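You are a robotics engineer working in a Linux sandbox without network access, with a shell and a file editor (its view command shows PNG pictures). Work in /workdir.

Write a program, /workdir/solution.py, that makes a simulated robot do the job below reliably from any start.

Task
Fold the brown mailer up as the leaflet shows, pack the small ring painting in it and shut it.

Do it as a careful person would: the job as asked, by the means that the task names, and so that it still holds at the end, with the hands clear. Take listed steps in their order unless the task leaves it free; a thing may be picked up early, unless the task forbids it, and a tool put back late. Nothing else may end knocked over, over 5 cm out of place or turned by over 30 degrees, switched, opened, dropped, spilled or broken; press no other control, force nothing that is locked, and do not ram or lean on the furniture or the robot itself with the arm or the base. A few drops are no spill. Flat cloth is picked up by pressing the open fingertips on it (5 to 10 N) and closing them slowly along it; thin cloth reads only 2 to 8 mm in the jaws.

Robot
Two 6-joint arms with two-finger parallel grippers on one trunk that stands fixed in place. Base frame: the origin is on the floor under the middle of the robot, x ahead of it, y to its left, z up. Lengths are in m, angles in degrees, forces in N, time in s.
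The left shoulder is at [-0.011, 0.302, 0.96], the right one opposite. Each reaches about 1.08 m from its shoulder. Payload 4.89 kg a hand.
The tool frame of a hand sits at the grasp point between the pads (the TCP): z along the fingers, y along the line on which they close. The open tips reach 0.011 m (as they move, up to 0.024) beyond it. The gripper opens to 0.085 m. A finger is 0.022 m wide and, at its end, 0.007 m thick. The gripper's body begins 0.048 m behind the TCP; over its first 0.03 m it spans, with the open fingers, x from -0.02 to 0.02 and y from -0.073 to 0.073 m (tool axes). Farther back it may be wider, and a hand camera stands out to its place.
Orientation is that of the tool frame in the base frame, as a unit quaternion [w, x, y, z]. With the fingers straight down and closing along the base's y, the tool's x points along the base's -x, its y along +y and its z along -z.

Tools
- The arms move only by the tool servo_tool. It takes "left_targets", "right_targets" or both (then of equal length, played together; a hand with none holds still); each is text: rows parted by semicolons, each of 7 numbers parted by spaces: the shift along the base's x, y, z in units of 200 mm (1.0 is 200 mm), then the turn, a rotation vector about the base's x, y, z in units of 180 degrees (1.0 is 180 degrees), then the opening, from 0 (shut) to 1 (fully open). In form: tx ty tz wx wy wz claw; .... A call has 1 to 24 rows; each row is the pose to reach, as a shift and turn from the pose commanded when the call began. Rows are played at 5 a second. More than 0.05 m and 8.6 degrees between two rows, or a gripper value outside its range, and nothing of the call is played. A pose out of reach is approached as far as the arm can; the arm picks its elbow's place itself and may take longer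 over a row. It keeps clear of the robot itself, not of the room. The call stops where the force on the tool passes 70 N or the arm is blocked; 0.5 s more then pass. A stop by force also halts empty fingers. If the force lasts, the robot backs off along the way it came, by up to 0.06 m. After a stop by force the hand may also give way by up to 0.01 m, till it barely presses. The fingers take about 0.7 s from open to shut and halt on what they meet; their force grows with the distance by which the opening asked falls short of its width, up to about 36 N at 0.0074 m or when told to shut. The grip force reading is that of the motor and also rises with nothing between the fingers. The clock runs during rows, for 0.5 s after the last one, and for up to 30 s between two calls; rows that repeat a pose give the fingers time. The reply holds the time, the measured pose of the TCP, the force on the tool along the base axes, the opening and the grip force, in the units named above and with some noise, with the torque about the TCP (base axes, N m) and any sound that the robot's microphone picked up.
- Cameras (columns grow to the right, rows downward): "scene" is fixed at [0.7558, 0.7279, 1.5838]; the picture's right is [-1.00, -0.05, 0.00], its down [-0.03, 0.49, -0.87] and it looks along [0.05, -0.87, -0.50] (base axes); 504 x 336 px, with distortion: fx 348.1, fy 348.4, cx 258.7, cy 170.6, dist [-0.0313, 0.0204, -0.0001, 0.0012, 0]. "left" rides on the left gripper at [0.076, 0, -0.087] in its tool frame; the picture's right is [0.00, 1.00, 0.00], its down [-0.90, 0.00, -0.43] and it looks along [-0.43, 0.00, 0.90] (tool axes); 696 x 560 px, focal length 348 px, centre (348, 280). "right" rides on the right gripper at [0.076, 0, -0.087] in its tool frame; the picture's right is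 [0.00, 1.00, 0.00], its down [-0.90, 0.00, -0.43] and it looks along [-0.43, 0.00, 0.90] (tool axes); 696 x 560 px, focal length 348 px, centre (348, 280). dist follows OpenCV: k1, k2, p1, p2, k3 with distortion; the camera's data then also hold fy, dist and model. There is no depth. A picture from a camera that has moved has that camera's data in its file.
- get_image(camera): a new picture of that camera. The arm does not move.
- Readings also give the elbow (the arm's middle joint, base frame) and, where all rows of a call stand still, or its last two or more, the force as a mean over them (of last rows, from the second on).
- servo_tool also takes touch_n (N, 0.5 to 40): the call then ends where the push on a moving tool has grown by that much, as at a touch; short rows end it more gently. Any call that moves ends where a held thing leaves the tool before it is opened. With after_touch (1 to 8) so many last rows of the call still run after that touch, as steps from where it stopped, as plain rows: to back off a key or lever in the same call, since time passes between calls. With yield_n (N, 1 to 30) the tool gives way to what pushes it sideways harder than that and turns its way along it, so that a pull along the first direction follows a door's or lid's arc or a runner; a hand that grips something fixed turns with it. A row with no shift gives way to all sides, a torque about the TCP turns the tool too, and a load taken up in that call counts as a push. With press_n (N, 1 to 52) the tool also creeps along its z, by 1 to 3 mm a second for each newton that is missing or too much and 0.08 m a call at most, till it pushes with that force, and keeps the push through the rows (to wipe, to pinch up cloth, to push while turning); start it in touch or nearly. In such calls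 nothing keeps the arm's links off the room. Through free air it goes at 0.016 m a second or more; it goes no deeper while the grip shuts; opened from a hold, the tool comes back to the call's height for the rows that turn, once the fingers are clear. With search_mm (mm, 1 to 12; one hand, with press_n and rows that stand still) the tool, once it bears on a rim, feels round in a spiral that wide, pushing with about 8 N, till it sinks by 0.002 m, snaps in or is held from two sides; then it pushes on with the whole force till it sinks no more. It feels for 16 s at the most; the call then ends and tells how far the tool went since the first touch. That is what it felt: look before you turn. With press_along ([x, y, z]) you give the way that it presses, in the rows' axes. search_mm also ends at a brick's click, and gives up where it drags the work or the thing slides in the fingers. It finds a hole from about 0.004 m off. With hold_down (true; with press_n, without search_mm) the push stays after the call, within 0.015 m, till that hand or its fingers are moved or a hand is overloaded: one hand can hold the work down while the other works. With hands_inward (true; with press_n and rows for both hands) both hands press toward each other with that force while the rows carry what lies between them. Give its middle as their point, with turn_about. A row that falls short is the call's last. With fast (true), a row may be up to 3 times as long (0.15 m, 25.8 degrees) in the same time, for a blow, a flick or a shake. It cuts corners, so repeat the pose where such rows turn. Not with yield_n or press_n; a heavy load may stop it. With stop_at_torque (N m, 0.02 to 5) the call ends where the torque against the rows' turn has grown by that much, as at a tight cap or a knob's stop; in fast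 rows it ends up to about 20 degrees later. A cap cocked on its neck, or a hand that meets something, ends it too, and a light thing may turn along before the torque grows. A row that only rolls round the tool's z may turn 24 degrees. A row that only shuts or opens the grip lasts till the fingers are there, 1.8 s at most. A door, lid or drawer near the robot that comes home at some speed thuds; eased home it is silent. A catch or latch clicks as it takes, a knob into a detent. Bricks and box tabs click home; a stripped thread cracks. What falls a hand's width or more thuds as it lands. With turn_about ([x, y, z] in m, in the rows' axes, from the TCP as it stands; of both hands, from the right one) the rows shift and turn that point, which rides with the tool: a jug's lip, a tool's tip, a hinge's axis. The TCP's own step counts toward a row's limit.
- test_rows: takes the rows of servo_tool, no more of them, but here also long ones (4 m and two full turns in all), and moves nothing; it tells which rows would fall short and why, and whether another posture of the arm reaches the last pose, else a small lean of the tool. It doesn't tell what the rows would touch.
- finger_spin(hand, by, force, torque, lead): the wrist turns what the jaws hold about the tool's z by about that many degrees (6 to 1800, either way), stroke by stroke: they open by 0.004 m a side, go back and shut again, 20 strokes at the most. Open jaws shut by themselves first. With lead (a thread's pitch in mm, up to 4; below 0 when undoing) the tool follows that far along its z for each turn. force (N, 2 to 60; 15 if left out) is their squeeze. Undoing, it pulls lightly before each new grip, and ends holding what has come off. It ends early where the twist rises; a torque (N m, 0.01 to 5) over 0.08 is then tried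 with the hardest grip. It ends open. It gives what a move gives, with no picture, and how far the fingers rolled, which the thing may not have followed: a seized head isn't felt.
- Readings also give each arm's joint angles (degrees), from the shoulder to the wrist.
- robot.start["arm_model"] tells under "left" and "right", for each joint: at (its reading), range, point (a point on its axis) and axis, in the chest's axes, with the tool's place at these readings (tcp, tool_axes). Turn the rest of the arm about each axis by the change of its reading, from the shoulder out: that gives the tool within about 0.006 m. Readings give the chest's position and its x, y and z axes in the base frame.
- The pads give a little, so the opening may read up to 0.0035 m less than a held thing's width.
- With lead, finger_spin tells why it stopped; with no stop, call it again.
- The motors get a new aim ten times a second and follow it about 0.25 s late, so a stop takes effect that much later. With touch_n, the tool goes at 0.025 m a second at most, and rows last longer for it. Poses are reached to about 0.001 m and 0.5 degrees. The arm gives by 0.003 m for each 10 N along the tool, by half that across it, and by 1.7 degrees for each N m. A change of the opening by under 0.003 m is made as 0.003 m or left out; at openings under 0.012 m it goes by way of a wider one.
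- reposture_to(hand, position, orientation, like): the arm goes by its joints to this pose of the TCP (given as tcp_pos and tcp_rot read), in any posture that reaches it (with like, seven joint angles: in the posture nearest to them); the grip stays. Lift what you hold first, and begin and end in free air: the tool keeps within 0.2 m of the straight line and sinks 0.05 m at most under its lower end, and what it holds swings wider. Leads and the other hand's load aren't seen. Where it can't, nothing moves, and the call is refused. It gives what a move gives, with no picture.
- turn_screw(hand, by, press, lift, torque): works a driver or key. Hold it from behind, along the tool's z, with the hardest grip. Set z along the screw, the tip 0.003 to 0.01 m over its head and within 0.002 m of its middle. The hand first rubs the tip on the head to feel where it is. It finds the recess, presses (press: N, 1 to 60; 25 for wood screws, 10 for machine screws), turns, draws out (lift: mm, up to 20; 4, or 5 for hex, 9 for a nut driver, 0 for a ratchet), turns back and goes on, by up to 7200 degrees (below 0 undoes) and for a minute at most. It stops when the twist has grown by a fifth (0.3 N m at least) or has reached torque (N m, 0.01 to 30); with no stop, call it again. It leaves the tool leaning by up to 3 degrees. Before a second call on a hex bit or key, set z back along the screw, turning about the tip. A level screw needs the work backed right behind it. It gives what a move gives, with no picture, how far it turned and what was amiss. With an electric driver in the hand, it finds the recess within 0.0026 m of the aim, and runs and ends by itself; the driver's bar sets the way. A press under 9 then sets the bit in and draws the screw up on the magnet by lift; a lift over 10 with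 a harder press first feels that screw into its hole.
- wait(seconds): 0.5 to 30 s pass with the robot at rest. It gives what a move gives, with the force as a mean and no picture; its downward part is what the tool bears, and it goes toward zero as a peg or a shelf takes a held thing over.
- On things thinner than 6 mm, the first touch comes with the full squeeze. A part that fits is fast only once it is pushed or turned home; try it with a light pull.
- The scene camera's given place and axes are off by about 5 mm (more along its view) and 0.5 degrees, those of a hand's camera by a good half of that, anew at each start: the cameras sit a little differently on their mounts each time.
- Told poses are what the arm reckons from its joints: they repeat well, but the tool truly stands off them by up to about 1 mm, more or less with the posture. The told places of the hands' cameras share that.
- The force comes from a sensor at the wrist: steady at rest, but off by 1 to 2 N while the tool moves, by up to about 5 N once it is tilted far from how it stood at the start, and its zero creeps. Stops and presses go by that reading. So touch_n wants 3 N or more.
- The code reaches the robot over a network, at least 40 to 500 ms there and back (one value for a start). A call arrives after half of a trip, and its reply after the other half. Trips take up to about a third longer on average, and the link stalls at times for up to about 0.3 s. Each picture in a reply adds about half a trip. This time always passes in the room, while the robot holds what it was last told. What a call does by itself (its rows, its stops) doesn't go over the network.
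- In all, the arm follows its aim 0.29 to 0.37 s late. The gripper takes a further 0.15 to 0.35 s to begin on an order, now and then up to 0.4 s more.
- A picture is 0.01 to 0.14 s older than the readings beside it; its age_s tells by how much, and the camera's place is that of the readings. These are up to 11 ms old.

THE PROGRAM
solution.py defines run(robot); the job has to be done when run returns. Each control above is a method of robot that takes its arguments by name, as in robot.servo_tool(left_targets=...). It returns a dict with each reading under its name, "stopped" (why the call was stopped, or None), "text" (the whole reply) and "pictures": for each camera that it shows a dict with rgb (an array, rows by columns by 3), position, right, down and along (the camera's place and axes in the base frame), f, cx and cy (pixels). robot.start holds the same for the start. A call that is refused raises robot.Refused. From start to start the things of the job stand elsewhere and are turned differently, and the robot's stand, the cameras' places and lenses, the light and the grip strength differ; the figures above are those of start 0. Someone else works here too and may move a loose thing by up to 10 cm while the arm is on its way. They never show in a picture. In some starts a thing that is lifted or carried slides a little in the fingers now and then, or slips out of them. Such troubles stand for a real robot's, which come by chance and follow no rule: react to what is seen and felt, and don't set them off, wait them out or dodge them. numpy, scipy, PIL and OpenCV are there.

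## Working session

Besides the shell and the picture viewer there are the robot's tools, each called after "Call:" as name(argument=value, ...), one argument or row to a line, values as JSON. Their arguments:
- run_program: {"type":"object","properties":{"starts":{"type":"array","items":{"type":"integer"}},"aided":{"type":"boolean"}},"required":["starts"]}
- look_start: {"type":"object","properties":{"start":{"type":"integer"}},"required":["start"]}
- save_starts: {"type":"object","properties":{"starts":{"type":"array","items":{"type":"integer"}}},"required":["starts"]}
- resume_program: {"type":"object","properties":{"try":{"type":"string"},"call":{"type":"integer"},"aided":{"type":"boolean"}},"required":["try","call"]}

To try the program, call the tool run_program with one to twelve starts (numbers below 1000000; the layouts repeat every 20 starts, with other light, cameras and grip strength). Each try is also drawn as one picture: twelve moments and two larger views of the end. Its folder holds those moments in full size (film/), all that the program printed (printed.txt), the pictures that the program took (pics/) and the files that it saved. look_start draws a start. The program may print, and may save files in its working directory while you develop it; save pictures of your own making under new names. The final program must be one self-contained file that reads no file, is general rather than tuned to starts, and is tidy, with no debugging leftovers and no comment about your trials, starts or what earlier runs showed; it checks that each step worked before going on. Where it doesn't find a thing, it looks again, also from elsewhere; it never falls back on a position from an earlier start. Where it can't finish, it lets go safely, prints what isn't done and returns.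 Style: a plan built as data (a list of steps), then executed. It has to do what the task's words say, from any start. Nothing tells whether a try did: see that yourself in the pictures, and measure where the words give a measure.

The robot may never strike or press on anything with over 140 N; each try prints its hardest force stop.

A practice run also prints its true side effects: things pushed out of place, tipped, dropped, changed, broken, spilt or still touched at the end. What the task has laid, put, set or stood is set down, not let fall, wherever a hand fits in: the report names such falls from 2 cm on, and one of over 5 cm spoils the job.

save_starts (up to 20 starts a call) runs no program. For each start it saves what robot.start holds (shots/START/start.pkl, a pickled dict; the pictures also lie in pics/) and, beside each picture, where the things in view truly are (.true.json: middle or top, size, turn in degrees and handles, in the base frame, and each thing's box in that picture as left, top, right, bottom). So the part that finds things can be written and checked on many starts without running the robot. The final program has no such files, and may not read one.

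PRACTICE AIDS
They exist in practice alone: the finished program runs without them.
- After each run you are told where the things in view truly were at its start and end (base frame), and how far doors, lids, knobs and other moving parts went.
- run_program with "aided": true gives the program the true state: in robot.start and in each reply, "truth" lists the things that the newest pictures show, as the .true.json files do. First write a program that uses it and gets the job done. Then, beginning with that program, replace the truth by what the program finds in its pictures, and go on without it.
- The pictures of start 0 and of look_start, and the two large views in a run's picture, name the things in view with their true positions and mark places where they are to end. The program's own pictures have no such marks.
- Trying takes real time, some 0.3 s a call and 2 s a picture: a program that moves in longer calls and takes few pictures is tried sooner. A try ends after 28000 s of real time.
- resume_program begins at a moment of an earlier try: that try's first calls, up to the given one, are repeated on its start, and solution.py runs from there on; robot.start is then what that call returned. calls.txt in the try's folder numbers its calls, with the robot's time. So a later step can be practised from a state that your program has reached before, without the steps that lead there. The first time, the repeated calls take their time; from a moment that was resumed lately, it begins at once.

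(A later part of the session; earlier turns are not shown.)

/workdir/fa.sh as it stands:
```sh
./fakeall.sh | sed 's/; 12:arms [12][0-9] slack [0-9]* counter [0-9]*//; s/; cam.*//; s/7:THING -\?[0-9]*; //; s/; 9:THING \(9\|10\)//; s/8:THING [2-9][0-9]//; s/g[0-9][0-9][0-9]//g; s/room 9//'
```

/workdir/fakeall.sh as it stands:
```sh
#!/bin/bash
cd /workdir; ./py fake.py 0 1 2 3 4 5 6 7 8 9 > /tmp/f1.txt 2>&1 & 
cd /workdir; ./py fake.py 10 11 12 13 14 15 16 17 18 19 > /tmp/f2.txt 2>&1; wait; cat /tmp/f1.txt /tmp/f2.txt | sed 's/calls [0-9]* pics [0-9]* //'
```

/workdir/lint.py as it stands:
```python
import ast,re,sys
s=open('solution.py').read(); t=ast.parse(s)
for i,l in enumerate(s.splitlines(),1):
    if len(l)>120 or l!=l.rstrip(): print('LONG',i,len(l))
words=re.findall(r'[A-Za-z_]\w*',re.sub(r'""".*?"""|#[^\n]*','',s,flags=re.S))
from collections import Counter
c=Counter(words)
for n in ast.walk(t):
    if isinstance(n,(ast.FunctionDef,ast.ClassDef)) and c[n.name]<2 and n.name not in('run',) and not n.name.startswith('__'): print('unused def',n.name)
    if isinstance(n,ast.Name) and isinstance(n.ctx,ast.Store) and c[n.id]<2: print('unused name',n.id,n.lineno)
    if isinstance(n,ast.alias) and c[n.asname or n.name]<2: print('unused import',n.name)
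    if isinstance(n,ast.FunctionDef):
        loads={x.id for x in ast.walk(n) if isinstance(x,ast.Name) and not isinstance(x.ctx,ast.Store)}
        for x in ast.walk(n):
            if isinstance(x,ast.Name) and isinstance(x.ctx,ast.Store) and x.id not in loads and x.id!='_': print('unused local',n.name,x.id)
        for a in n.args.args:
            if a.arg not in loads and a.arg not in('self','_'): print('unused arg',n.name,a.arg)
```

```bash
cd /workdir && bash fa.sh 2>&1 | cut -c1-200; cat src/[1-9]*.py > solution.py && python3 lint.py; cp -r src bak/src_138
```

```text
0 t=592 cpu 18 l(-51,70,-90)g93 r(-51,69,90)g67 r(-51,69,-90) r(-31,140,0)g97 Pr70/56 room 8 r(88,70,60) | 8:THING 5
1 t=605 cpu 26 l(10,63,-83)g62 l(5,69,-90)g66 r(5,69,90)g23 r(5,69,-90) r(185,200,-30) Pr40/50  r(185,69,60) | 
2 t=597 cpu 24 l(1,50,-70) l(6,70,-90) r(6,70,90) r(6,70,-90) r(106,200,0) Pr40/50  r(106,70,60) | 7:THING 9
3 t=599 cpu 22 l(34,49,-69) l(20,70,-90) r(20,70,90)g97 r(20,70,-90) r(120,200,0) Pr40/50  r(120,70,60) | 7:THING 10
4 t=622 cpu 26 l(46,15,19) l(3,37,-55) l(5,70,-90) r(5,70,90) r(5,70,-90) r(65,200,-30) Pr40/56  r(95,70,60) | 
5 t=600 cpu 23 l(42,49,-69)g92 l(22,70,-90) r(22,70,90)g59 r(22,70,-90) r(122,200,0) Pr30/50  r(122,70,60) | 
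6 t=603 cpu 25 l(-7,19,-29)g68 l(-2,69,-90)g26 r(-2,69,90) r(-2,69,-90) r(57,200,-30)g99 Pr40/50  r(87,69,60) | 2:OWN -10/34; 
7 t=598 cpu 32 l(2,56,-76) l(10,70,-90) r(10,70,90)g87 r(10,70,-90) r(110,199,0) Pr40/50  r(110,70,60) | 2:OWN 4/53; 7:THING 10
8 t=584 cpu 19 l(-62,70,-90)g87 r(-62,70,90)g75 r(-62,70,-90) r(-82,200,-30) Pl70/50  r(97,69,60) | 
9 t=606 cpu 23 l(416,11,-20) l(409,33,-60)g60 l(422,63,-93)g39 l(427,69,-100)g38 r(427,69,80) r(427,69,-100) r(487,200,0) Pl40/68  r(637,50,30)g28 | 2:OWN -12/46; 3:OWN -30/40
10 t=594 cpu 22 l(8,70,-90) r(8,69,90) r(8,69,-90) r(68,199,-30) Pr40/50  r(158,70,75) | 
11 t=601 cpu 23 l(13,70,-90) r(13,70,90) r(13,70,-90) r(-86,169,-30)g94 Pl50/50  r(93,70,60) | 7:THING 9
12 t=601 cpu 25 l(36,37,-56)g44 l(11,70,-90)g62 r(11,69,90)g20 r(11,69,-90) r(191,200,0)g76 Pr40/56  r(191,69,60) | 7:THING 9
13 t=600 cpu 10 l(-67,70,-90)g94 r(-67,70,90) r(-67,70,-90) r(-47,200,-30) Pl70/85 room 6 r(102,70,60) | 7:THING 8
14 t=597 cpu 25 l(18,50,-69)g78 l(14,69,-90) r(14,69,90)g62 r(14,69,-90) r(154,200,0) Pr40/50  r(154,69,60) | 7:THING 10
15 t=588 cpu 18 l(8,70,-90)g90 r(8,69,90)g55 r(8,69,-90) r(148,200,-30) Pr40/56  r(148,70,60) | 
16 t=617 cpu 22 l(13,49,-69) l(4,70,-90) r(4,70,90) r(4,70,-90) r(-55,200,-30)g36 Pl60/50  r(94,70,60) | 7:THING 10
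17 t=586 cpu 22 l(-52,69,-90) r(-52,69,90) r(-52,69,-90) r(7,200,0) Pr40/50  r(97,70,60) | 2:OWN -26/43; 
18 t=588 cpu 21 l(15,70,-90)g86 r(15,69,90)g43 r(15,69,-90) r(155,199,-30) Pr40/50  r(155,69,60) | 
19 t=610 cpu 26 l(40,16,-22)g64 l(12,63,-83)g94 l(13,70,-90) r(13,70,90)g61 r(13,70,-90) r(153,200,0) Pr40/50  r(153,70,60) | 2:OWN 7/58; 7:THING 10
```

Call:
run_program(
  starts=[514,520,529,600,601,602,603,604,605,606,607,608],
)

```text
start 514: the program ran to its end; ended at 852 s after 321 calls; force stops 0; side effects: none; picture: runs/138_start514/film.png
truly, at the start (base frame, m): brown mailer middle [0.695, -0.321, 0.912], turned -137.0 degrees; small ring painting middle [0.951, -0.121, 0.967], turned 147.0 degrees; brown mailer inside top [0.698, -0.323, 0.914], turned -137.0 degrees; brown mailer right inner wall middle [0.563, -0.442, 0.912], turned to 0.0 degrees (shut 90.0, open 0.0); brown mailer right wall top middle [0.585, -0.422, 0.912], turned to 0.0 degrees (shut 90.0, open 0.0); brown mailer right outer wall middle [0.607, -0.402, 0.912], turned to 0.0 degrees (shut 90.0, open 0.0); brown mailer right front ear middle [0.551, -0.336, 0.912], turned to -0.0 degrees (shut 90.0, open 0.0); brown mailer right back ear middle [0.668, -0.464, 0.912], turned to 0.0 degrees (shut 90.0, open 0.0); brown mailer front wall middle [0.636, -0.256, 0.912], turned to 0.0 degrees (shut 90.0, open 0.0); brown mailer left front ear middle [0.723, -0.177, 0.912], turned to -0.0 degrees (shut 90.0, open 0.0); brown mailer right lid wing middle [0.74, -0.519, 0.912], turned to 0.0 degrees (shut 90.0, open 0.0); brown mailer back wall middle [0.755, -0.386, 0.912], turned to -0.0 degrees (shut 90.0, open 0.0); grey wiping cloth middle [0.412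, -0.763, 0.912], its own corners [[0.206, -0.78, 0.912], [0.42, -0.963, 0.912], [0.608, -0.75, 0.912], [0.394, -0.567, 0.912]], 100% lying open
truly, at the end (base frame, m): brown mailer middle [0.586, -0.321, 0.912], turned -75.0 degrees; brown mailer inside top [0.59, -0.32, 0.914], turned -75.0 degrees; brown mailer left wall top middle [0.563, -0.234, 0.965], turned to 93.5 degrees (shut 90.0, open 0.0); brown mailer left front ear middle [0.529, -0.243, 0.938], turned to 89.5 degrees (shut 90.0, open 0.0); brown mailer left outer wall middle [0.562, -0.231, 0.939], turned to 89.5 degrees (shut 90.0, open 0.0); brown mailer left lid wing middle [0.564, -0.242, 0.944], turned to 88.8 degrees (shut 90.0, open 0.0); brown mailer left inner wall middle [0.564, -0.238, 0.939], turned to 85.7 degrees (shut 90.0, open 0.0); brown mailer front wall middle [0.526, -0.337, 0.939], turned to 89.2 degrees (shut 90.0, open 0.0); brown mailer lid middle [0.586, -0.321, 0.963], turned to 90.8 degrees (shut 90.0, open 0.0); brown mailer back wall middle [0.645, -0.306, 0.939], turned to 91.2 degrees (shut 90.0, open 0.0); brown mailer right wall top middle [0.609, -0.408, 0.965], turned to 93.7 degrees (shut 90.0, open 0.0); brown mailer right front ear middle [0.575, -0.417, 0.938], turned to 89.5 degrees (shut 90.0, open 0.0); brown mailer right inner wall middle [0.608, -0.405, 0.939], turned to 85.5 degrees (shut 90.0, open 0.0); brown mailer right outer wall middle [0.61, -0.412, 0.939], turned to 89.5 degrees (shut 90.0, open 0.0); picture holder middle [0.951, -0.121, 0.928], turned 147.0 degrees
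truly, parts that move: brown mailer right inner wall turns from 90 (shut) to 0 (open) degrees: 0 at the start, -1 to 108.6 on the way, 85.5 at the end; brown mailer right wall top turns from 90 (shut) to 0 (open) degrees: 0 at the start, -1.4 to 99.4 on the way, 93.7 at the end; brown mailer right outer wall turns from 90 (shut) to 0 (open) degrees: 0 at the start, -4.3 to 90.5 on the way, 89.5 at the end; brown mailer right front ear turns from 90 (shut) to 0 (open) degrees: -0 at the start, -4.8 to 137.4 on the way, 89.5 at the end; brown mailer right back ear turns from 90 (shut) to 0 (open) degrees: 0 at the start, -6.6 to 141.8 on the way, 89.6 at the end; brown mailer front wall turns from 90 (shut) to 0 (open) degrees: 0 at the start, -0.1 to 139.8 on the way, 89.2 at the end; brown mailer left front ear turns from 90 (shut) to 0 (open) degrees: -0 at the start, -7.4 to 143 on the way, 89.5 at the end; brown mailer right lid wing turns from 90 (shut) to 0 (open) degrees: 0 at the start, 0 to 143.2 on the way, 88.8 at the end
The mailer is folded, packed and shut.

start 520: the program ran to its end; ended at 799 s after 313 calls; force stops 0; side effects: none; picture: runs/138_start520/film.png
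truly, at the start (base frame, m): brown mailer middle [0.853, -0.271, 0.913], turned 111.0 degrees; small ring painting middle [1.008, -0.073, 0.967], turned 85.0 degrees; brown mailer inside top [0.85, -0.272, 0.914], turned 111.0 degrees; brown mailer tuck flap middle [0.613, -0.363, 0.912], turned to 0.0 degrees (shut 90.0, open 0.0); brown mailer lid middle [0.69, -0.333, 0.913], turned to 0.0 degrees (shut 90.0, open 0.0); brown mailer right lid wing middle [0.652, -0.239, 0.913], turned to 0.0 degrees (shut 90.0, open 0.0); brown mailer left lid wing middle [0.725, -0.428, 0.913], turned to 0.0 degrees (shut 90.0, open 0.0); brown mailer back wall middle [0.771, -0.302, 0.913], turned to -0.1 degrees (shut 90.0, open 0.0); brown mailer right back ear middle [0.73, -0.193, 0.913], turned to -0.0 degrees (shut 90.0, open 0.0); brown mailer left back ear middle [0.814, -0.411, 0.913], turned to -0.0 degrees (shut 90.0, open 0.0)
truly, at the end (base frame, m): brown mailer middle [0.624, -0.286, 0.912], turned -73.0 degrees; small ring painting middle [0.635, -0.286, 0.922], turned 106.0 degrees; brown mailer inside top [0.628, -0.285, 0.914], turned -73.0 degrees; brown mailer left wall top middle [0.597, -0.2, 0.965], turned to 92.7 degrees (shut 90.0, open 0.0); brown mailer left outer wall middle [0.596, -0.197, 0.939], turned to 89.5 degrees (shut 90.0, open 0.0); brown mailer left lid wing middle [0.599, -0.208, 0.944], turned to 88.8 degrees (shut 90.0, open 0.0); brown mailer left inner wall middle [0.598, -0.204, 0.939], turned to 86.5 degrees (shut 90.0, open 0.0); brown mailer left back ear middle [0.63, -0.19, 0.937], turned to 89.5 degrees (shut 90.0, open 0.0); brown mailer front wall middle [0.565, -0.304, 0.939], turned to 89.2 degrees (shut 90.0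, open 0.0); brown mailer tuck flap middle [0.568, -0.304, 0.938], turned to 88.6 degrees (shut 90.0, open 0.0); brown mailer lid middle [0.624, -0.286, 0.963], turned to 90.9 degrees (shut 90.0, open 0.0); brown mailer back wall middle [0.682, -0.268, 0.939], turned to 91.2 degrees (shut 90.0, open 0.0); brown mailer right lid wing middle [0.648, -0.365, 0.944], turned to 88.8 degrees (shut 90.0, open 0.0); brown mailer right wall top middle [0.65, -0.372, 0.965], turned to 92.4 degrees (shut 90.0, open 0.0); brown mailer right front ear middle [0.617, -0.383, 0.938], turned to 89.5 degrees (shut 90.0, open 0.0); brown mailer right inner wall middle [0.649, -0.369, 0.939], turned to 86.8 degrees (shut 90.0, open 0.0)
truly, parts that move: brown mailer tuck flap turns from 90 (shut) to 0 (open) degrees: 0 at the start, -0.2 to 120.9 on the way, 88.6 at the end; brown mailer lid turns from 90 (shut) to 0 (open) degrees: 0 at the start, -11 to 90.9 on the way, 90.9 at the end; brown mailer right lid wing turns from 90 (shut) to 0 (open) degrees: 0 at the start, 0 to 139.6 on the way, 88.8 at the end; brown mailer left lid wing turns from 90 (shut) to 0 (open) degrees: 0 at the start, 0 to 145.1 on the way, 88.8 at the end; brown mailer back wall turns from 90 (shut) to 0 (open) degrees: -0.1 at the start, -0.1 to 140.7 on the way, 91.2 at the end; brown mailer right back ear turns from 90 (shut) to 0 (open) degrees: -0 at the start, -6.4 to 141.2 on the way, 89.6 at the end; brown mailer left back ear turns from 90 (shut) to 0 (open) degrees: -0 at the start, -9.9 to 138.9 on the way, 89.5 at the end; brown mailer left outer wall turns from 90 (shut) to 0 (open) degrees: -0 at the start, -2.1 to 90.5 on the way, 89.5 at the end
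The mailer is folded, packed and shut.

start 529: the program ran to its end; ended at 864 s after 344 calls; force stops 0; side effects: none; picture: runs/138_start529/film.png
truly, at the start (base frame, m): brown mailer middle [0.745, -0.001, 0.913], turned -56.0 degrees; small ring painting middle [0.812, 0.344, 0.967], turned -177.0 degrees; brown mailer inside top [0.748, 0.001, 0.914], turned -56.0 degrees; brown mailer front wall middle [0.672, -0.05, 0.913], turned to -0.0 degrees (shut 90.0, open 0.0); brown mailer left front ear middle [0.608, 0.048, 0.913], turned to -0.0 degrees (shut 90.0, open 0.0); brown mailer left inner wall middle [0.646, 0.148, 0.913], turned to 0.0 degrees (shut 90.0, open 0.0); brown mailer right front ear middle [0.738, -0.147, 0.913], turned to -0.0 degrees (shut 90.0, open 0.0); brown mailer left wall top middle [0.662, 0.123, 0.913], turned to -0.0 degrees (shut 90.0, open 0.0); brown mailer left outer wall middle [0.678, 0.098, 0.913], turned to -0.0 degrees (shut 90.0, open 0.0); picture holder middle [0.812, 0.344, 0.928], turned -177.0 degrees
truly, at the end (base frame, m): brown mailer middle [0.62, -0.223, 0.912], turned -59.0 degrees; small ring painting middle [0.627, -0.218, 0.922], turned 121.0 degrees; brown mailer left wall top middle [0.574, -0.145, 0.965], turned to 93.7 degrees (shut 90.0, open 0.0); brown mailer left front ear middle [0.544, -0.163, 0.938], turned to 89.5 degrees (shut 90.0, open 0.0); brown mailer left outer wall middle [0.572, -0.142, 0.939], turned to 89.5 degrees (shut 90.0, open 0.0); brown mailer left lid wing middle [0.577, -0.152, 0.944], turned to 88.8 degrees (shut 90.0, open 0.0); brown mailer left inner wall middle [0.576, -0.148, 0.939], turned to 85.5 degrees (shut 90.0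, open 0.0); brown mailer left back ear middle [0.603, -0.128, 0.937], turned to 89.6 degrees (shut 90.0, open 0.0); brown mailer lid middle [0.62, -0.222, 0.963], turned to 90.8 degrees (shut 90.0, open 0.0); brown mailer front wall middle [0.567, -0.254, 0.939], turned to 89.0 degrees (shut 90.0, open 0.0); brown mailer tuck flap middle [0.569, -0.253, 0.938], turned to 88.8 degrees (shut 90.0, open 0.0); brown mailer back wall middle [0.672, -0.191, 0.939], turned to 91.4 degrees (shut 90.0, open 0.0); brown mailer right wall top middle [0.666, -0.3, 0.965], turned to 92.5 degrees (shut 90.0, open 0.0); brown mailer right inner wall middle [0.664, -0.297, 0.939], turned to 86.8 degrees (shut 90.0, open 0.0); brown mailer right front ear middle [0.636, -0.318, 0.938], turned to 89.5 degrees (shut 90.0, open 0.0); brown mailer right outer wall middle [0.668, -0.303, 0.939], turned to 89.5 degrees (shut 90.0, open 0.0)
truly, parts that move: brown mailer front wall turns from 90 (shut) to 0 (open) degrees: -0 at the start, -0 to 141.6 on the way, 89 at the end; brown mailer left front ear turns from 90 (shut) to 0 (open) degrees: -0 at the start, -11.2 to 139.4 on the way, 89.5 at the end; brown mailer left inner wall turns from 90 (shut) to 0 (open) degrees: 0 at the start, 0 to 109.4 on the way, 85.5 at the end; brown mailer right front ear turns from 90 (shut) to 0 (open) degrees: -0 at the start, -10.1 to 145.4 on the way, 89.5 at the end; brown mailer left wall top turns from 90 (shut) to 0 (open) degrees: -0 at the start, -0 to 99.4 on the way, 93.7 at the end; brown mailer left outer wall turns from 90 (shut) to 0 (open) degrees: -0 at the start, -1.9 to 90.5 on the way, 89.5 at the end; brown mailer right outer wall turns from 90 (shut) to 0 (open) degrees: -0 at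 the start, -9.1 to 90.5 on the way, 89.5 at the end; brown mailer right wall top turns from 90 (shut) to 0 (open) degrees: -0 at the start, -2 to 99.6 on the way, 92.5 at the end
The mailer is folded, packed and shut.

start 600: the program ran to its end; ended at 761 s after 312 calls; force stops 0; side effects: none; picture: runs/138_start600/film.png
truly, at the start (base frame, m): brown mailer middle [0.853, -0.271, 0.913], turned 111.0 degrees; small ring painting middle [1.008, -0.072, 0.967], turned 85.0 degrees; brown mailer inside top [0.85, -0.272, 0.914], turned 111.0 degrees; brown mailer tuck flap middle [0.613, -0.362, 0.912], turned to 0.0 degrees (shut 90.0, open 0.0); brown mailer lid middle [0.69, -0.333, 0.913], turned to 0.0 degrees (shut 90.0, open 0.0); brown mailer right lid wing middle [0.652, -0.239, 0.913], turned to 0.0 degrees (shut 90.0, open 0.0); brown mailer left lid wing middle [0.725, -0.428, 0.913], turned to 0.0 degrees (shut 90.0, open 0.0); brown mailer back wall middle [0.771, -0.302, 0.913], turned to -0.1 degrees (shut 90.0, open 0.0); brown mailer right back ear middle [0.73, -0.192, 0.913], turned to -0.0 degrees (shut 90.0, open 0.0); brown mailer left back ear middle [0.814, -0.411, 0.913], turned to -0.0 degrees (shut 90.0, open 0.0); grey wiping cloth middle [0.483, -0.693, 0.912], its own corners [[0.277, -0.709, 0.912], [0.491, -0.892, 0.912], [0.679, -0.68, 0.912], [0.465, -0.496, 0.912]], 100% lying open; side cupboard drawer middle [0.67, -0.442, 0.753], slid to 0.0 (shut 0.0, open 0.4); brown mailer right outer wall middle [0.81, -0.158, 0.913], turned to -0.0 degrees (shut 90.0, open 0.0)
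truly, at the end (base frame, m): brown mailer middle [0.624, -0.288, 0.912], turned -76.0 degrees; brown mailer inside top [0.628, -0.287, 0.914], turned -76.0 degrees; brown mailer left wall top middle [0.601, -0.2, 0.965], turned to 93.0 degrees (shut 90.0, open 0.0); brown mailer left outer wall middle [0.601, -0.197, 0.939], turned to 89.5 degrees (shut 90.0, open 0.0); brown mailer left lid wing middle [0.603, -0.208, 0.944], turned to 88.8 degrees (shut 90.0, open 0.0); brown mailer left inner wall middle [0.602, -0.204, 0.939], turned to 86.2 degrees (shut 90.0, open 0.0); brown mailer front wall middle [0.564, -0.303, 0.939], turned to 89.1 degrees (shut 90.0, open 0.0); brown mailer tuck flap middle [0.567, -0.302, 0.938], turned to 88.7 degrees (shut 90.0, open 0.0); brown mailer lid middle [0.624, -0.288, 0.963], turned to 90.8 degrees (shut 90.0, open 0.0); brown mailer back wall middle [0.683, -0.273, 0.939], turned to 91.4 degrees (shut 90.0, open 0.0); brown mailer right lid wing middle [0.643, -0.368, 0.944], turned to 88.8 degrees (shut 90.0, open 0.0); brown mailer right wall top middle [0.646, -0.375, 0.965], turned to 93.7 degrees (shut 90.0, open 0.0); brown mailer right front ear middle [0.612, -0.384, 0.938], turned to 89.5 degrees (shut 90.0, open 0.0); brown mailer right inner wall middle [0.645, -0.371, 0.939], turned to 85.6 degrees (shut 90.0, open 0.0); brown mailer right outer wall middle [0.647, -0.378, 0.939], turned to 89.5 degrees (shut 90.0, open 0.0); brown mailer right back ear middle [0.679, -0.367, 0.937], turned to 89.5 degrees (shut 90.0, open 0.0)
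truly, parts that move: brown mailer tuck flap turns from 90 (shut) to 0 (open) degrees: 0 at the start, -0.6 to 123.9 on the way, 88.7 at the end; brown mailer lid turns from 90 (shut) to 0 (open) degrees: 0 at the start, -10.8 to 90.8 on the way, 90.8 at the end; brown mailer right lid wing turns from 90 (shut) to 0 (open) degrees: 0 at the start, 0 to 138.5 on the way, 88.8 at the end; brown mailer left lid wing turns from 90 (shut) to 0 (open) degrees: 0 at the start, -0.2 to 146.7 on the way, 88.8 at the end; brown mailer back wall turns from 90 (shut) to 0 (open) degrees: -0.1 at the start, -0.1 to 141 on the way, 91.4 at the end; brown mailer right back ear turns from 90 (shut) to 0 (open) degrees: -0 at the start, -7.4 to 140.2 on the way, 89.5 at the end; brown mailer left back ear turns from 90 (shut) to 0 (open) degrees: -0 at the start, -10.4 to 141.1 on the way, 89.5 at the end; side cupboard drawer slides from 0 (shut) to 400 (open) mm: 0 at the start, 0 to 0 on the way, 0 at the end
The mailer is folded, packed and shut.

start 601: the program ran to its end; ended at 757 s after 321 calls; force stops 0; side effects: none; picture: runs/138_start601/film.png
truly, at the start (base frame, m): brown mailer middle [0.75, -0.334, 0.913], turned -161.0 degrees; small ring painting middle [0.91, -0.098, 0.967], turned -101.0 degrees; brown mailer inside top [0.752, -0.338, 0.914], turned -161.0 degrees; brown mailer right inner wall middle [0.581, -0.393, 0.913], turned to 0.0 degrees (shut 90.0, open 0.0); brown mailer right wall top middle [0.609, -0.384, 0.913], turned to -0.0 degrees (shut 90.0, open 0.0); brown mailer right outer wall middle [0.637, -0.374, 0.913], turned to -0.0 degrees (shut 90.0, open 0.0); brown mailer right front ear middle [0.611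, -0.291, 0.913], turned to -0.0 degrees (shut 90.0, open 0.0); brown mailer right back ear middle [0.669, -0.455, 0.913], turned to -0.0 degrees (shut 90.0, open 0.0); brown mailer right lid wing middle [0.713, -0.534, 0.913], turned to 0.0 degrees (shut 90.0, open 0.0); brown mailer front wall middle [0.721, -0.251, 0.913], turned to -0.0 degrees (shut 90.0, open 0.0); brown mailer back wall middle [0.78, -0.417, 0.913], turned to -0.1 degrees (shut 90.0, open 0.0); brown mailer lid middle [0.808, -0.499, 0.913], turned to 0.0 degrees (shut 90.0, open 0.0); side cupboard drawer middle [0.529, -0.584, 0.753], slid to 0.0 (shut 0.0, open 0.4); brown mailer tuck flap middle [0.836, -0.577, 0.912], turned to 0.0 degrees (shut 90.0, open 0.0); brown mailer left outer wall middle [0.864, -0.294, 0.913], turned to -0.0 degrees (shut 90.0, open 0.0)
truly, at the end (base frame, m): brown mailer middle [0.578, -0.327, 0.912], turned -74.0 degrees; small ring painting middle [0.589, -0.324, 0.922], turned -75.0 degrees; brown mailer inside top [0.581, -0.326, 0.914], turned -74.0 degrees; brown mailer left wall top middle [0.552, -0.24, 0.965], turned to 93.5 degrees (shut 90.0, open 0.0); brown mailer left front ear middle [0.519, -0.25, 0.938], turned to 89.5 degrees (shut 90.0, open 0.0); brown mailer left outer wall middle [0.551, -0.237, 0.939], turned to 89.5 degrees (shut 90.0, open 0.0); brown mailer left inner wall middle [0.553, -0.244, 0.939], turned to 85.7 degrees (shut 90.0, open 0.0); brown mailer left lid wing middle [0.554, -0.248, 0.944], turned to 88.8 degrees (shut 90.0, open 0.0); brown mailer lid middle [0.578, -0.327, 0.963], turned to 90.9 degrees (shut 90.0, open 0.0); brown mailer front wall middle [0.518, -0.344, 0.939], turned to 89.1 degrees (shut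 90.0, open 0.0); brown mailer back wall middle [0.636, -0.31, 0.939], turned to 91.3 degrees (shut 90.0, open 0.0); brown mailer right lid wing middle [0.6, -0.406, 0.944], turned to 88.8 degrees (shut 90.0, open 0.0); brown mailer right wall top middle [0.603, -0.413, 0.965], turned to 91.9 degrees (shut 90.0, open 0.0); brown mailer right front ear middle [0.569, -0.423, 0.938], turned to 89.5 degrees (shut 90.0, open 0.0); brown mailer right inner wall middle [0.602, -0.41, 0.939], turned to 87.3 degrees (shut 90.0, open 0.0); brown mailer right outer wall middle [0.604, -0.416, 0.939], turned to 89.5 degrees (shut 90.0, open 0.0)
truly, parts that move: brown mailer right inner wall turns from 90 (shut) to 0 (open) degrees: 0 at the start, -0.7 to 108 on the way, 87.3 at the end; brown mailer right wall top turns from 90 (shut) to 0 (open) degrees: -0 at the start, -1 to 99.5 on the way, 91.9 at the end; brown mailer right outer wall turns from 90 (shut) to 0 (open) degrees: -0 at the start, -3.5 to 90.5 on the way, 89.5 at the end; brown mailer right front ear turns from 90 (shut) to 0 (open) degrees: -0 at the start, -7.1 to 138.2 on the way, 89.5 at the end; brown mailer right back ear turns from 90 (shut) to 0 (open) degrees: -0 at the start, -9.8 to 143 on the way, 89.5 at the end; brown mailer right lid wing turns from 90 (shut) to 0 (open) degrees: 0 at the start, 0 to 141 on the way, 88.8 at the end; brown mailer front wall turns from 90 (shut) to 0 (open) degrees: -0 at the start, -0 to 141.2 on the way, 89.1 at the end; brown mailer back wall turns from 90 (shut) to 0 (open) degrees: -0.1 at the start, -0.1 to 142.1 on the way, 91.3 at the end
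The mailer is folded, packed and shut.

start 602: the program ran to its end; ended at 758 s after 321 calls; force stops 0; side effects: none; picture: runs/138_start602/film.png
truly, at the start (base frame, m): brown mailer middle [0.745, -0.301, 0.913], turned -132.0 degrees; small ring painting middle [0.99, -0.064, 0.967], turned -8.0 degrees; brown mailer inside top [0.748, -0.304, 0.914], turned -132.0 degrees; brown mailer right inner wall middle [0.625, -0.434, 0.913], turned to 0.0 degrees (shut 90.0, open 0.0); brown mailer right wall top middle [0.645, -0.412, 0.913], turned to -0.0 degrees (shut 90.0, open 0.0); brown mailer right outer wall middle [0.665, -0.39, 0.913], turned to -0.0 degrees (shut 90.0, open 0.0); brown mailer right front ear middle [0.602, -0.329, 0.913], turned to -0.0 degrees (shut 90.0, open 0.0); brown mailer right back ear middle [0.731, -0.446, 0.913], turned to -0.0 degrees (shut 90.0, open 0.0); grey wiping cloth middle [0.412, -0.763, 0.912], its own corners [[0.206, -0.78, 0.912], [0.42, -0.963, 0.912], [0.608, -0.75, 0.912], [0.394, -0.567, 0.912]], 100% lying open; brown mailer right lid wing middle [0.808, -0.494, 0.913], turned to 0.0 degrees (shut 90.0, open 0.0)
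truly, at the end (base frame, m): brown mailer left wall top middle [0.597, -0.204, 0.965], turned to 93.5 degrees (shut 90.0, open 0.0); brown mailer left outer wall middle [0.596, -0.201, 0.939], turned to 89.5 degrees (shut 90.0, open 0.0); brown mailer left lid wing middle [0.598, -0.212, 0.944], turned to 88.8 degrees (shut 90.0, open 0.0); brown mailer left inner wall middle [0.598, -0.208, 0.939], turned to 85.7 degrees (shut 90.0, open 0.0); brown mailer front wall middle [0.562, -0.308, 0.939], turned to 89.2 degrees (shut 90.0, open 0.0); brown mailer lid middle [0.622, -0.291, 0.963], turned to 90.9 degrees (shut 90.0, open 0.0); brown mailer back wall middle [0.68, -0.274, 0.939], turned to 91.3 degrees (shut 90.0, open 0.0); brown mailer right wall top middle [0.646, -0.378, 0.965], turned to 93.0 degrees (shut 90.0, open 0.0); brown mailer right inner wall middle [0.645, -0.374, 0.939], turned to 86.2 degrees (shut 90.0, open 0.0); brown mailer right outer wall middle [0.647, -0.381, 0.939], turned to 89.5 degrees (shut 90.0, open 0.0); picture holder middle [0.99, -0.064, 0.928], turned -7.0 degrees
truly, parts that move: brown mailer right inner wall turns from 90 (shut) to 0 (open) degrees: 0 at the start, -0.8 to 108.5 on the way, 86.2 at the end; brown mailer right wall top turns from 90 (shut) to 0 (open) degrees: -0 at the start, -1.1 to 99.6 on the way, 93 at the end; brown mailer right outer wall turns from 90 (shut) to 0 (open) degrees: -0 at the start, -3.9 to 90.5 on the way, 89.5 at the end; brown mailer right front ear turns from 90 (shut) to 0 (open) degrees: -0 at the start, -6.4 to 141.6 on the way, 89.5 at the end; brown mailer right back ear turns from 90 (shut) to 0 (open) degrees: -0 at the start, -6.6 to 142.5 on the way, 89.6 at the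 end; brown mailer right lid wing turns from 90 (shut) to 0 (open) degrees: 0 at the start, 0 to 137.8 on the way, 88.8 at the end; brown mailer back wall turns from 90 (shut) to 0 (open) degrees: -0.1 at the start, -0.2 to 140.9 on the way, 91.3 at the end; brown mailer lid turns from 90 (shut) to 0 (open) degrees: 0 at the start, -10.7 to 90.9 on the way, 90.9 at the end
The mailer is folded, packed and shut.

start 603: the program ran to its end; ended at 746 s after 322 calls; force stops 0; side effects: none; picture: runs/138_start603/film.png
truly, at the start (base frame, m): brown mailer middle [0.665, -0.326, 0.913], turned -149.0 degrees; small ring painting middle [0.948, -0.052, 0.967], turned 179.0 degrees; brown mailer inside top [0.667, -0.33, 0.914], turned -149.0 degrees; brown mailer right back ear middle [0.609, -0.461, 0.913], turned to -0.0 degrees (shut 90.0, open 0.0); brown mailer right inner wall middle [0.511, -0.418, 0.913], turned to 0.0 degrees (shut 90.0, open 0.0); brown mailer right lid wing middle [0.668, -0.53, 0.913], turned to 0.0 degrees (shut 90.0, open 0.0); brown mailer right wall top middle [0.536, -0.403, 0.913], turned to -0.0 degrees (shut 90.0, open 0.0); brown mailer right outer wall middle [0.562, -0.388, 0.913], turned to -0.0 degrees (shut 90.0, open 0.0); grey wiping cloth middle [0.412, -0.763, 0.912], its own corners [[0.206, -0.78, 0.912], [0.42, -0.963, 0.912], [0.608, -0.75, 0.912], [0.394, -0.567, 0.912]], 100% lying open; brown mailer back wall middle [0.71, -0.402, 0.913], turned to -0.1 degrees (shut 90.0, open 0.0); brown mailer right front ear middle [0.52, -0.312, 0.913], turned to -0.0 degrees (shut 90.0, open 0.0); brown mailer lid middle [0.754, -0.476, 0.913], turned to 0.0 degrees (shut 90.0, open 0.0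); brown mailer tuck flap middle [0.797, -0.547, 0.912], turned to 0.0 degrees (shut 90.0, open 0.0); brown mailer front wall middle [0.62, -0.251, 0.913], turned to -0.0 degrees (shut 90.0, open 0.0); brown mailer left front ear middle [0.721, -0.192, 0.913], turned to -0.0 degrees (shut 90.0, open 0.0); side cupboard drawer middle [0.6, -0.513, 0.753], slid to 0.0 (shut 0.0, open 0.4)
truly, at the end (base frame, m): brown mailer middle [0.61, -0.3, 0.912], turned -74.0 degrees; small ring painting middle [0.62, -0.297, 0.922], turned 106.0 degrees; brown mailer inside top [0.614, -0.299, 0.914], turned -74.0 degrees; brown mailer left wall top middle [0.585, -0.213, 0.965], turned to 94.0 degrees (shut 90.0, open 0.0); brown mailer left outer wall middle [0.584, -0.21, 0.939], turned to 89.5 degrees (shut 90.0, open 0.0); brown mailer left lid wing middle [0.586, -0.221, 0.944], turned to 88.8 degrees (shut 90.0, open 0.0); brown mailer left inner wall middle [0.586, -0.217, 0.939], turned to 85.2 degrees (shut 90.0, open 0.0); brown mailer left back ear middle [0.617, -0.204, 0.937], turned to 89.5 degrees (shut 90.0, open 0.0); brown mailer front wall middle [0.551, -0.317, 0.939], turned to 89.1 degrees (shut 90.0, open 0.0); brown mailer lid middle [0.61, -0.3, 0.963], turned to 90.9 degrees (shut 90.0, open 0.0); brown mailer back wall middle [0.668, -0.283, 0.939], turned to 91.3 degrees (shut 90.0, open 0.0); brown mailer right wall top middle [0.635, -0.386, 0.965], turned to 93.5 degrees (shut 90.0, open 0.0); brown mailer right front ear middle [0.602, -0.396, 0.938], turned to 89.5 degrees (shut 90.0, open 0.0); brown mailer right inner wall middle [0.634, -0.383, 0.939], turned to 85.7 degrees (shut 90.0, open 0.0); brown mailer right outer wall middle [0.636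, -0.39, 0.939], turned to 89.5 degrees (shut 90.0, open 0.0); picture holder middle [0.948, -0.052, 0.928], turned 179.0 degrees
truly, parts that move: brown mailer right back ear turns from 90 (shut) to 0 (open) degrees: -0 at the start, -8.1 to 140.1 on the way, 89.5 at the end; brown mailer right inner wall turns from 90 (shut) to 0 (open) degrees: 0 at the start, -0.8 to 108.7 on the way, 85.7 at the end; brown mailer right lid wing turns from 90 (shut) to 0 (open) degrees: 0 at the start, 0 to 140.3 on the way, 88.8 at the end; brown mailer right wall top turns from 90 (shut) to 0 (open) degrees: -0 at the start, -1.1 to 99.5 on the way, 93.5 at the end; brown mailer right outer wall turns from 90 (shut) to 0 (open) degrees: -0 at the start, -3.5 to 90.5 on the way, 89.5 at the end; brown mailer back wall turns from 90 (shut) to 0 (open) degrees: -0.1 at the start, -0.2 to 141.3 on the way, 91.3 at the end; brown mailer right front ear turns from 90 (shut) to 0 (open) degrees: -0 at the start, -6.3 to 139.7 on the way, 89.5 at the end; brown mailer lid turns from 90 (shut) to 0 (open) degrees: 0 at the start, -11.4 to 90.9 on the way, 90.9 at the end
The mailer is folded, packed and shut.

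start 604: the program ran to its end; ended at 778 s after 339 calls; force stops 0; side effects: none; picture: runs/138_start604/film.png
truly, at the start (base frame, m): brown mailer middle [0.773, -0.383, 0.913], turned -46.0 degrees; small ring painting middle [0.978, -0.018, 0.967], turned 58.0 degrees; brown mailer inside top [0.776, -0.38, 0.914], turned -46.0 degrees; brown mailer left front ear middle [0.629, -0.358, 0.913], turned to -0.0 degrees (shut 90.0, open 0.0); brown mailer front wall middle [0.71, -0.444, 0.913], turned to -0.0 degrees (shut 90.0, open 0.0); grey wiping cloth middle [0.448, -0.728, 0.912], its own corners [[0.241, -0.744, 0.912], [0.455, -0.927, 0.912], [0.643, -0.715, 0.912], [0.43, -0.532, 0.912]], 100% lying open; brown mailer right front ear middle [0.791, -0.528, 0.913], turned to -0.0 degrees (shut 90.0, open 0.0); brown mailer left outer wall middle [0.69, -0.296, 0.913], turned to -0.0 degrees (shut 90.0, open 0.0); brown mailer left wall top middle [0.669, -0.275, 0.913], turned to -0.0 degrees (shut 90.0, open 0.0); brown mailer left inner wall middle [0.649, -0.254, 0.913], turned to 0.0 degrees (shut 90.0, open 0.0)
truly, at the end (base frame, m): brown mailer left wall top middle [0.599, -0.192, 0.965], turned to 90.7 degrees (shut 90.0, open 0.0); brown mailer left outer wall middle [0.598, -0.189, 0.939], turned to 89.5 degrees (shut 90.0, open 0.0); brown mailer left lid wing middle [0.601, -0.199, 0.944], turned to 88.8 degrees (shut 90.0, open 0.0); brown mailer lid middle [0.627, -0.278, 0.963], turned to 90.8 degrees (shut 90.0, open 0.0); brown mailer front wall middle [0.567, -0.296, 0.939], turned to 89.1 degrees (shut 90.0, open 0.0); brown mailer back wall middle [0.685, -0.259, 0.939], turned to 91.4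 degrees (shut 90.0, open 0.0); brown mailer right wall top middle [0.654, -0.364, 0.965], turned to 93.9 degrees (shut 90.0, open 0.0); brown mailer right inner wall middle [0.653, -0.36, 0.939], turned to 85.4 degrees (shut 90.0, open 0.0); brown mailer right outer wall middle [0.655, -0.367, 0.939], turned to 89.5 degrees (shut 90.0, open 0.0); picture holder middle [0.979, -0.018, 0.928], turned 58.0 degrees
truly, parts that move: brown mailer left front ear turns from 90 (shut) to 0 (open) degrees: -0 at the start, -11.3 to 140.4 on the way, 89.5 at the end; brown mailer front wall turns from 90 (shut) to 0 (open) degrees: -0 at the start, -0.2 to 141.6 on the way, 89.1 at the end; brown mailer right front ear turns from 90 (shut) to 0 (open) degrees: -0 at the start, -9.2 to 139.1 on the way, 89.5 at the end; brown mailer left outer wall turns from 90 (shut) to 0 (open) degrees: -0 at the start, -2.2 to 90.5 on the way, 89.5 at the end; brown mailer left wall top turns from 90 (shut) to 0 (open) degrees: -0 at the start, -0.2 to 99.5 on the way, 90.7 at the end; brown mailer left inner wall turns from 90 (shut) to 0 (open) degrees: 0 at the start, -0.3 to 108.8 on the way, 88.5 at the end; brown mailer back wall turns from 90 (shut) to 0 (open) degrees: -0.1 at the start, -0.1 to 141.1 on the way, 91.4 at the end; brown mailer right outer wall turns from 90 (shut) to 0 (open) degrees: -0 at the start, -4.1 to 90.5 on the way, 89.5 at the end
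fold the other two ears in: the mailer is no longer where it was
The mailer is folded, packed and shut.

start 605: the program ran to its end; ended at 802 s after 323 calls; force stops 0; side effects: none; picture: runs/138_start605/film.png
truly, at the start (base frame, m): brown mailer middle [0.77, -0.292, 0.913], turned -150.0 degrees; small ring painting middle [0.903, -0.056, 0.967], turned 82.0 degrees; brown mailer inside top [0.772, -0.296, 0.914], turned -150.0 degrees; brown mailer right inner wall middle [0.615, -0.382, 0.913], turned to 0.0 degrees (shut 90.0, open 0.0); brown mailer right wall top middle [0.64, -0.367, 0.913], turned to -0.0 degrees (shut 90.0, open 0.0); brown mailer right outer wall middle [0.666, -0.352, 0.913], turned to -0.0 degrees (shut 90.0, open 0.0); brown mailer right back ear middle [0.712, -0.426, 0.913], turned to -0.0 degrees (shut 90.0, open 0.0); brown mailer right front ear middle [0.625, -0.275, 0.913], turned to -0.0 degrees (shut 90.0, open 0.0); brown mailer right lid wing middle [0.77, -0.496, 0.913], turned to 0.0 degrees (shut 90.0, open 0.0); brown mailer back wall middle [0.814, -0.369, 0.913], turned to -0.1 degrees (shut 90.0, open 0.0); brown mailer front wall middle [0.727, -0.216, 0.913], turned to -0.0 degrees (shut 90.0, open 0.0); brown mailer lid middle [0.857, -0.444, 0.913], turned to 0.0 degrees (shut 90.0, open 0.0); grey wiping cloth middle [0.412, -0.763, 0.912], its own corners [[0.206, -0.78, 0.912], [0.42, -0.963, 0.912], [0.608, -0.75, 0.912], [0.394, -0.567, 0.912]], 100% lying open; side cupboard drawer middle [0.6, -0.513, 0.753], slid to 0.0 (shut 0.0, open 0.4); brown mailer tuck flap middle [0.898, -0.516, 0.912], turned to 0.0 degrees (shut 90.0, open 0.0)
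truly, at the end (base frame, m): brown mailer middle [0.587, -0.322, 0.912], turned -72.0 degrees; small ring painting middle [0.599, -0.319, 0.922], turned 106.0 degrees; brown mailer inside top [0.591, -0.32, 0.914], turned -72.0 degrees; brown mailer left wall top middle [0.559, -0.236, 0.965], turned to 93.7 degrees (shut 90.0, open 0.0); brown mailer left front ear middle [0.526, -0.246, 0.938], turned to 89.5 degrees (shut 90.0, open 0.0); brown mailer left outer wall middle [0.558, -0.233, 0.939], turned to 89.5 degrees (shut 90.0, open 0.0); brown mailer left lid wing middle [0.561, -0.243, 0.944], turned to 88.8 degrees (shut 90.0, open 0.0); brown mailer left inner wall middle [0.561, -0.239, 0.939], turned to 85.5 degrees (shut 90.0, open 0.0); brown mailer front wall middle [0.528, -0.341, 0.939], turned to 89.2 degrees (shut 90.0, open 0.0); brown mailer lid middle [0.587, -0.322, 0.963], turned to 90.8 degrees (shut 90.0, open 0.0); brown mailer tuck flap middle [0.531, -0.34, 0.938], turned to 88.7 degrees (shut 90.0, open 0.0); brown mailer back wall middle [0.645, -0.303, 0.939], turned to 91.3 degrees (shut 90.0, open 0.0); brown mailer right lid wing middle [0.611, -0.4, 0.944], turned to 88.8 degrees (shut 90.0, open 0.0); brown mailer right wall top middle [0.614, -0.408, 0.965], turned to 92.5 degrees (shut 90.0, open 0.0); brown mailer right front ear middle [0.581, -0.418, 0.938], turned to 89.5 degrees (shut 90.0, open 0.0); brown mailer right inner wall middle [0.613, -0.404, 0.939], turned to 86.7 degrees (shut 90.0, open 0.0)
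truly, parts that move: brown mailer right inner wall turns from 90 (shut) to 0 (open) degrees: 0 at the start, -0.9 to 108.8 on the way, 86.7 at the end; brown mailer right wall top turns from 90 (shut) to 0 (open) degrees: -0 at the start, -1.2 to 99.3 on the way, 92.5 at the end; brown mailer right outer wall turns from 90 (shut) to 0 (open) degrees: -0 at the start, -4.1 to 90.4 on the way, 89.5 at the end; brown mailer right back ear turns from 90 (shut) to 0 (open) degrees: -0 at the start, -7 to 139.8 on the way, 89.5 at the end; brown mailer right front ear turns from 90 (shut) to 0 (open) degrees: -0 at the start, -6.7 to 141.9 on the way, 89.5 at the end; brown mailer right lid wing turns from 90 (shut) to 0 (open) degrees: 0 at the start, 0 to 140.9 on the way, 88.8 at the end; brown mailer back wall turns from 90 (shut) to 0 (open) degrees: -0.1 at the start, -0.2 to 140.9 on the way, 91.3 at the end; brown mailer front wall turns from 90 (shut) to 0 (open) degrees: -0 at the start, -0.3 to 140.7 on the way, 89.2 at the end
The mailer is folded, packed and shut.

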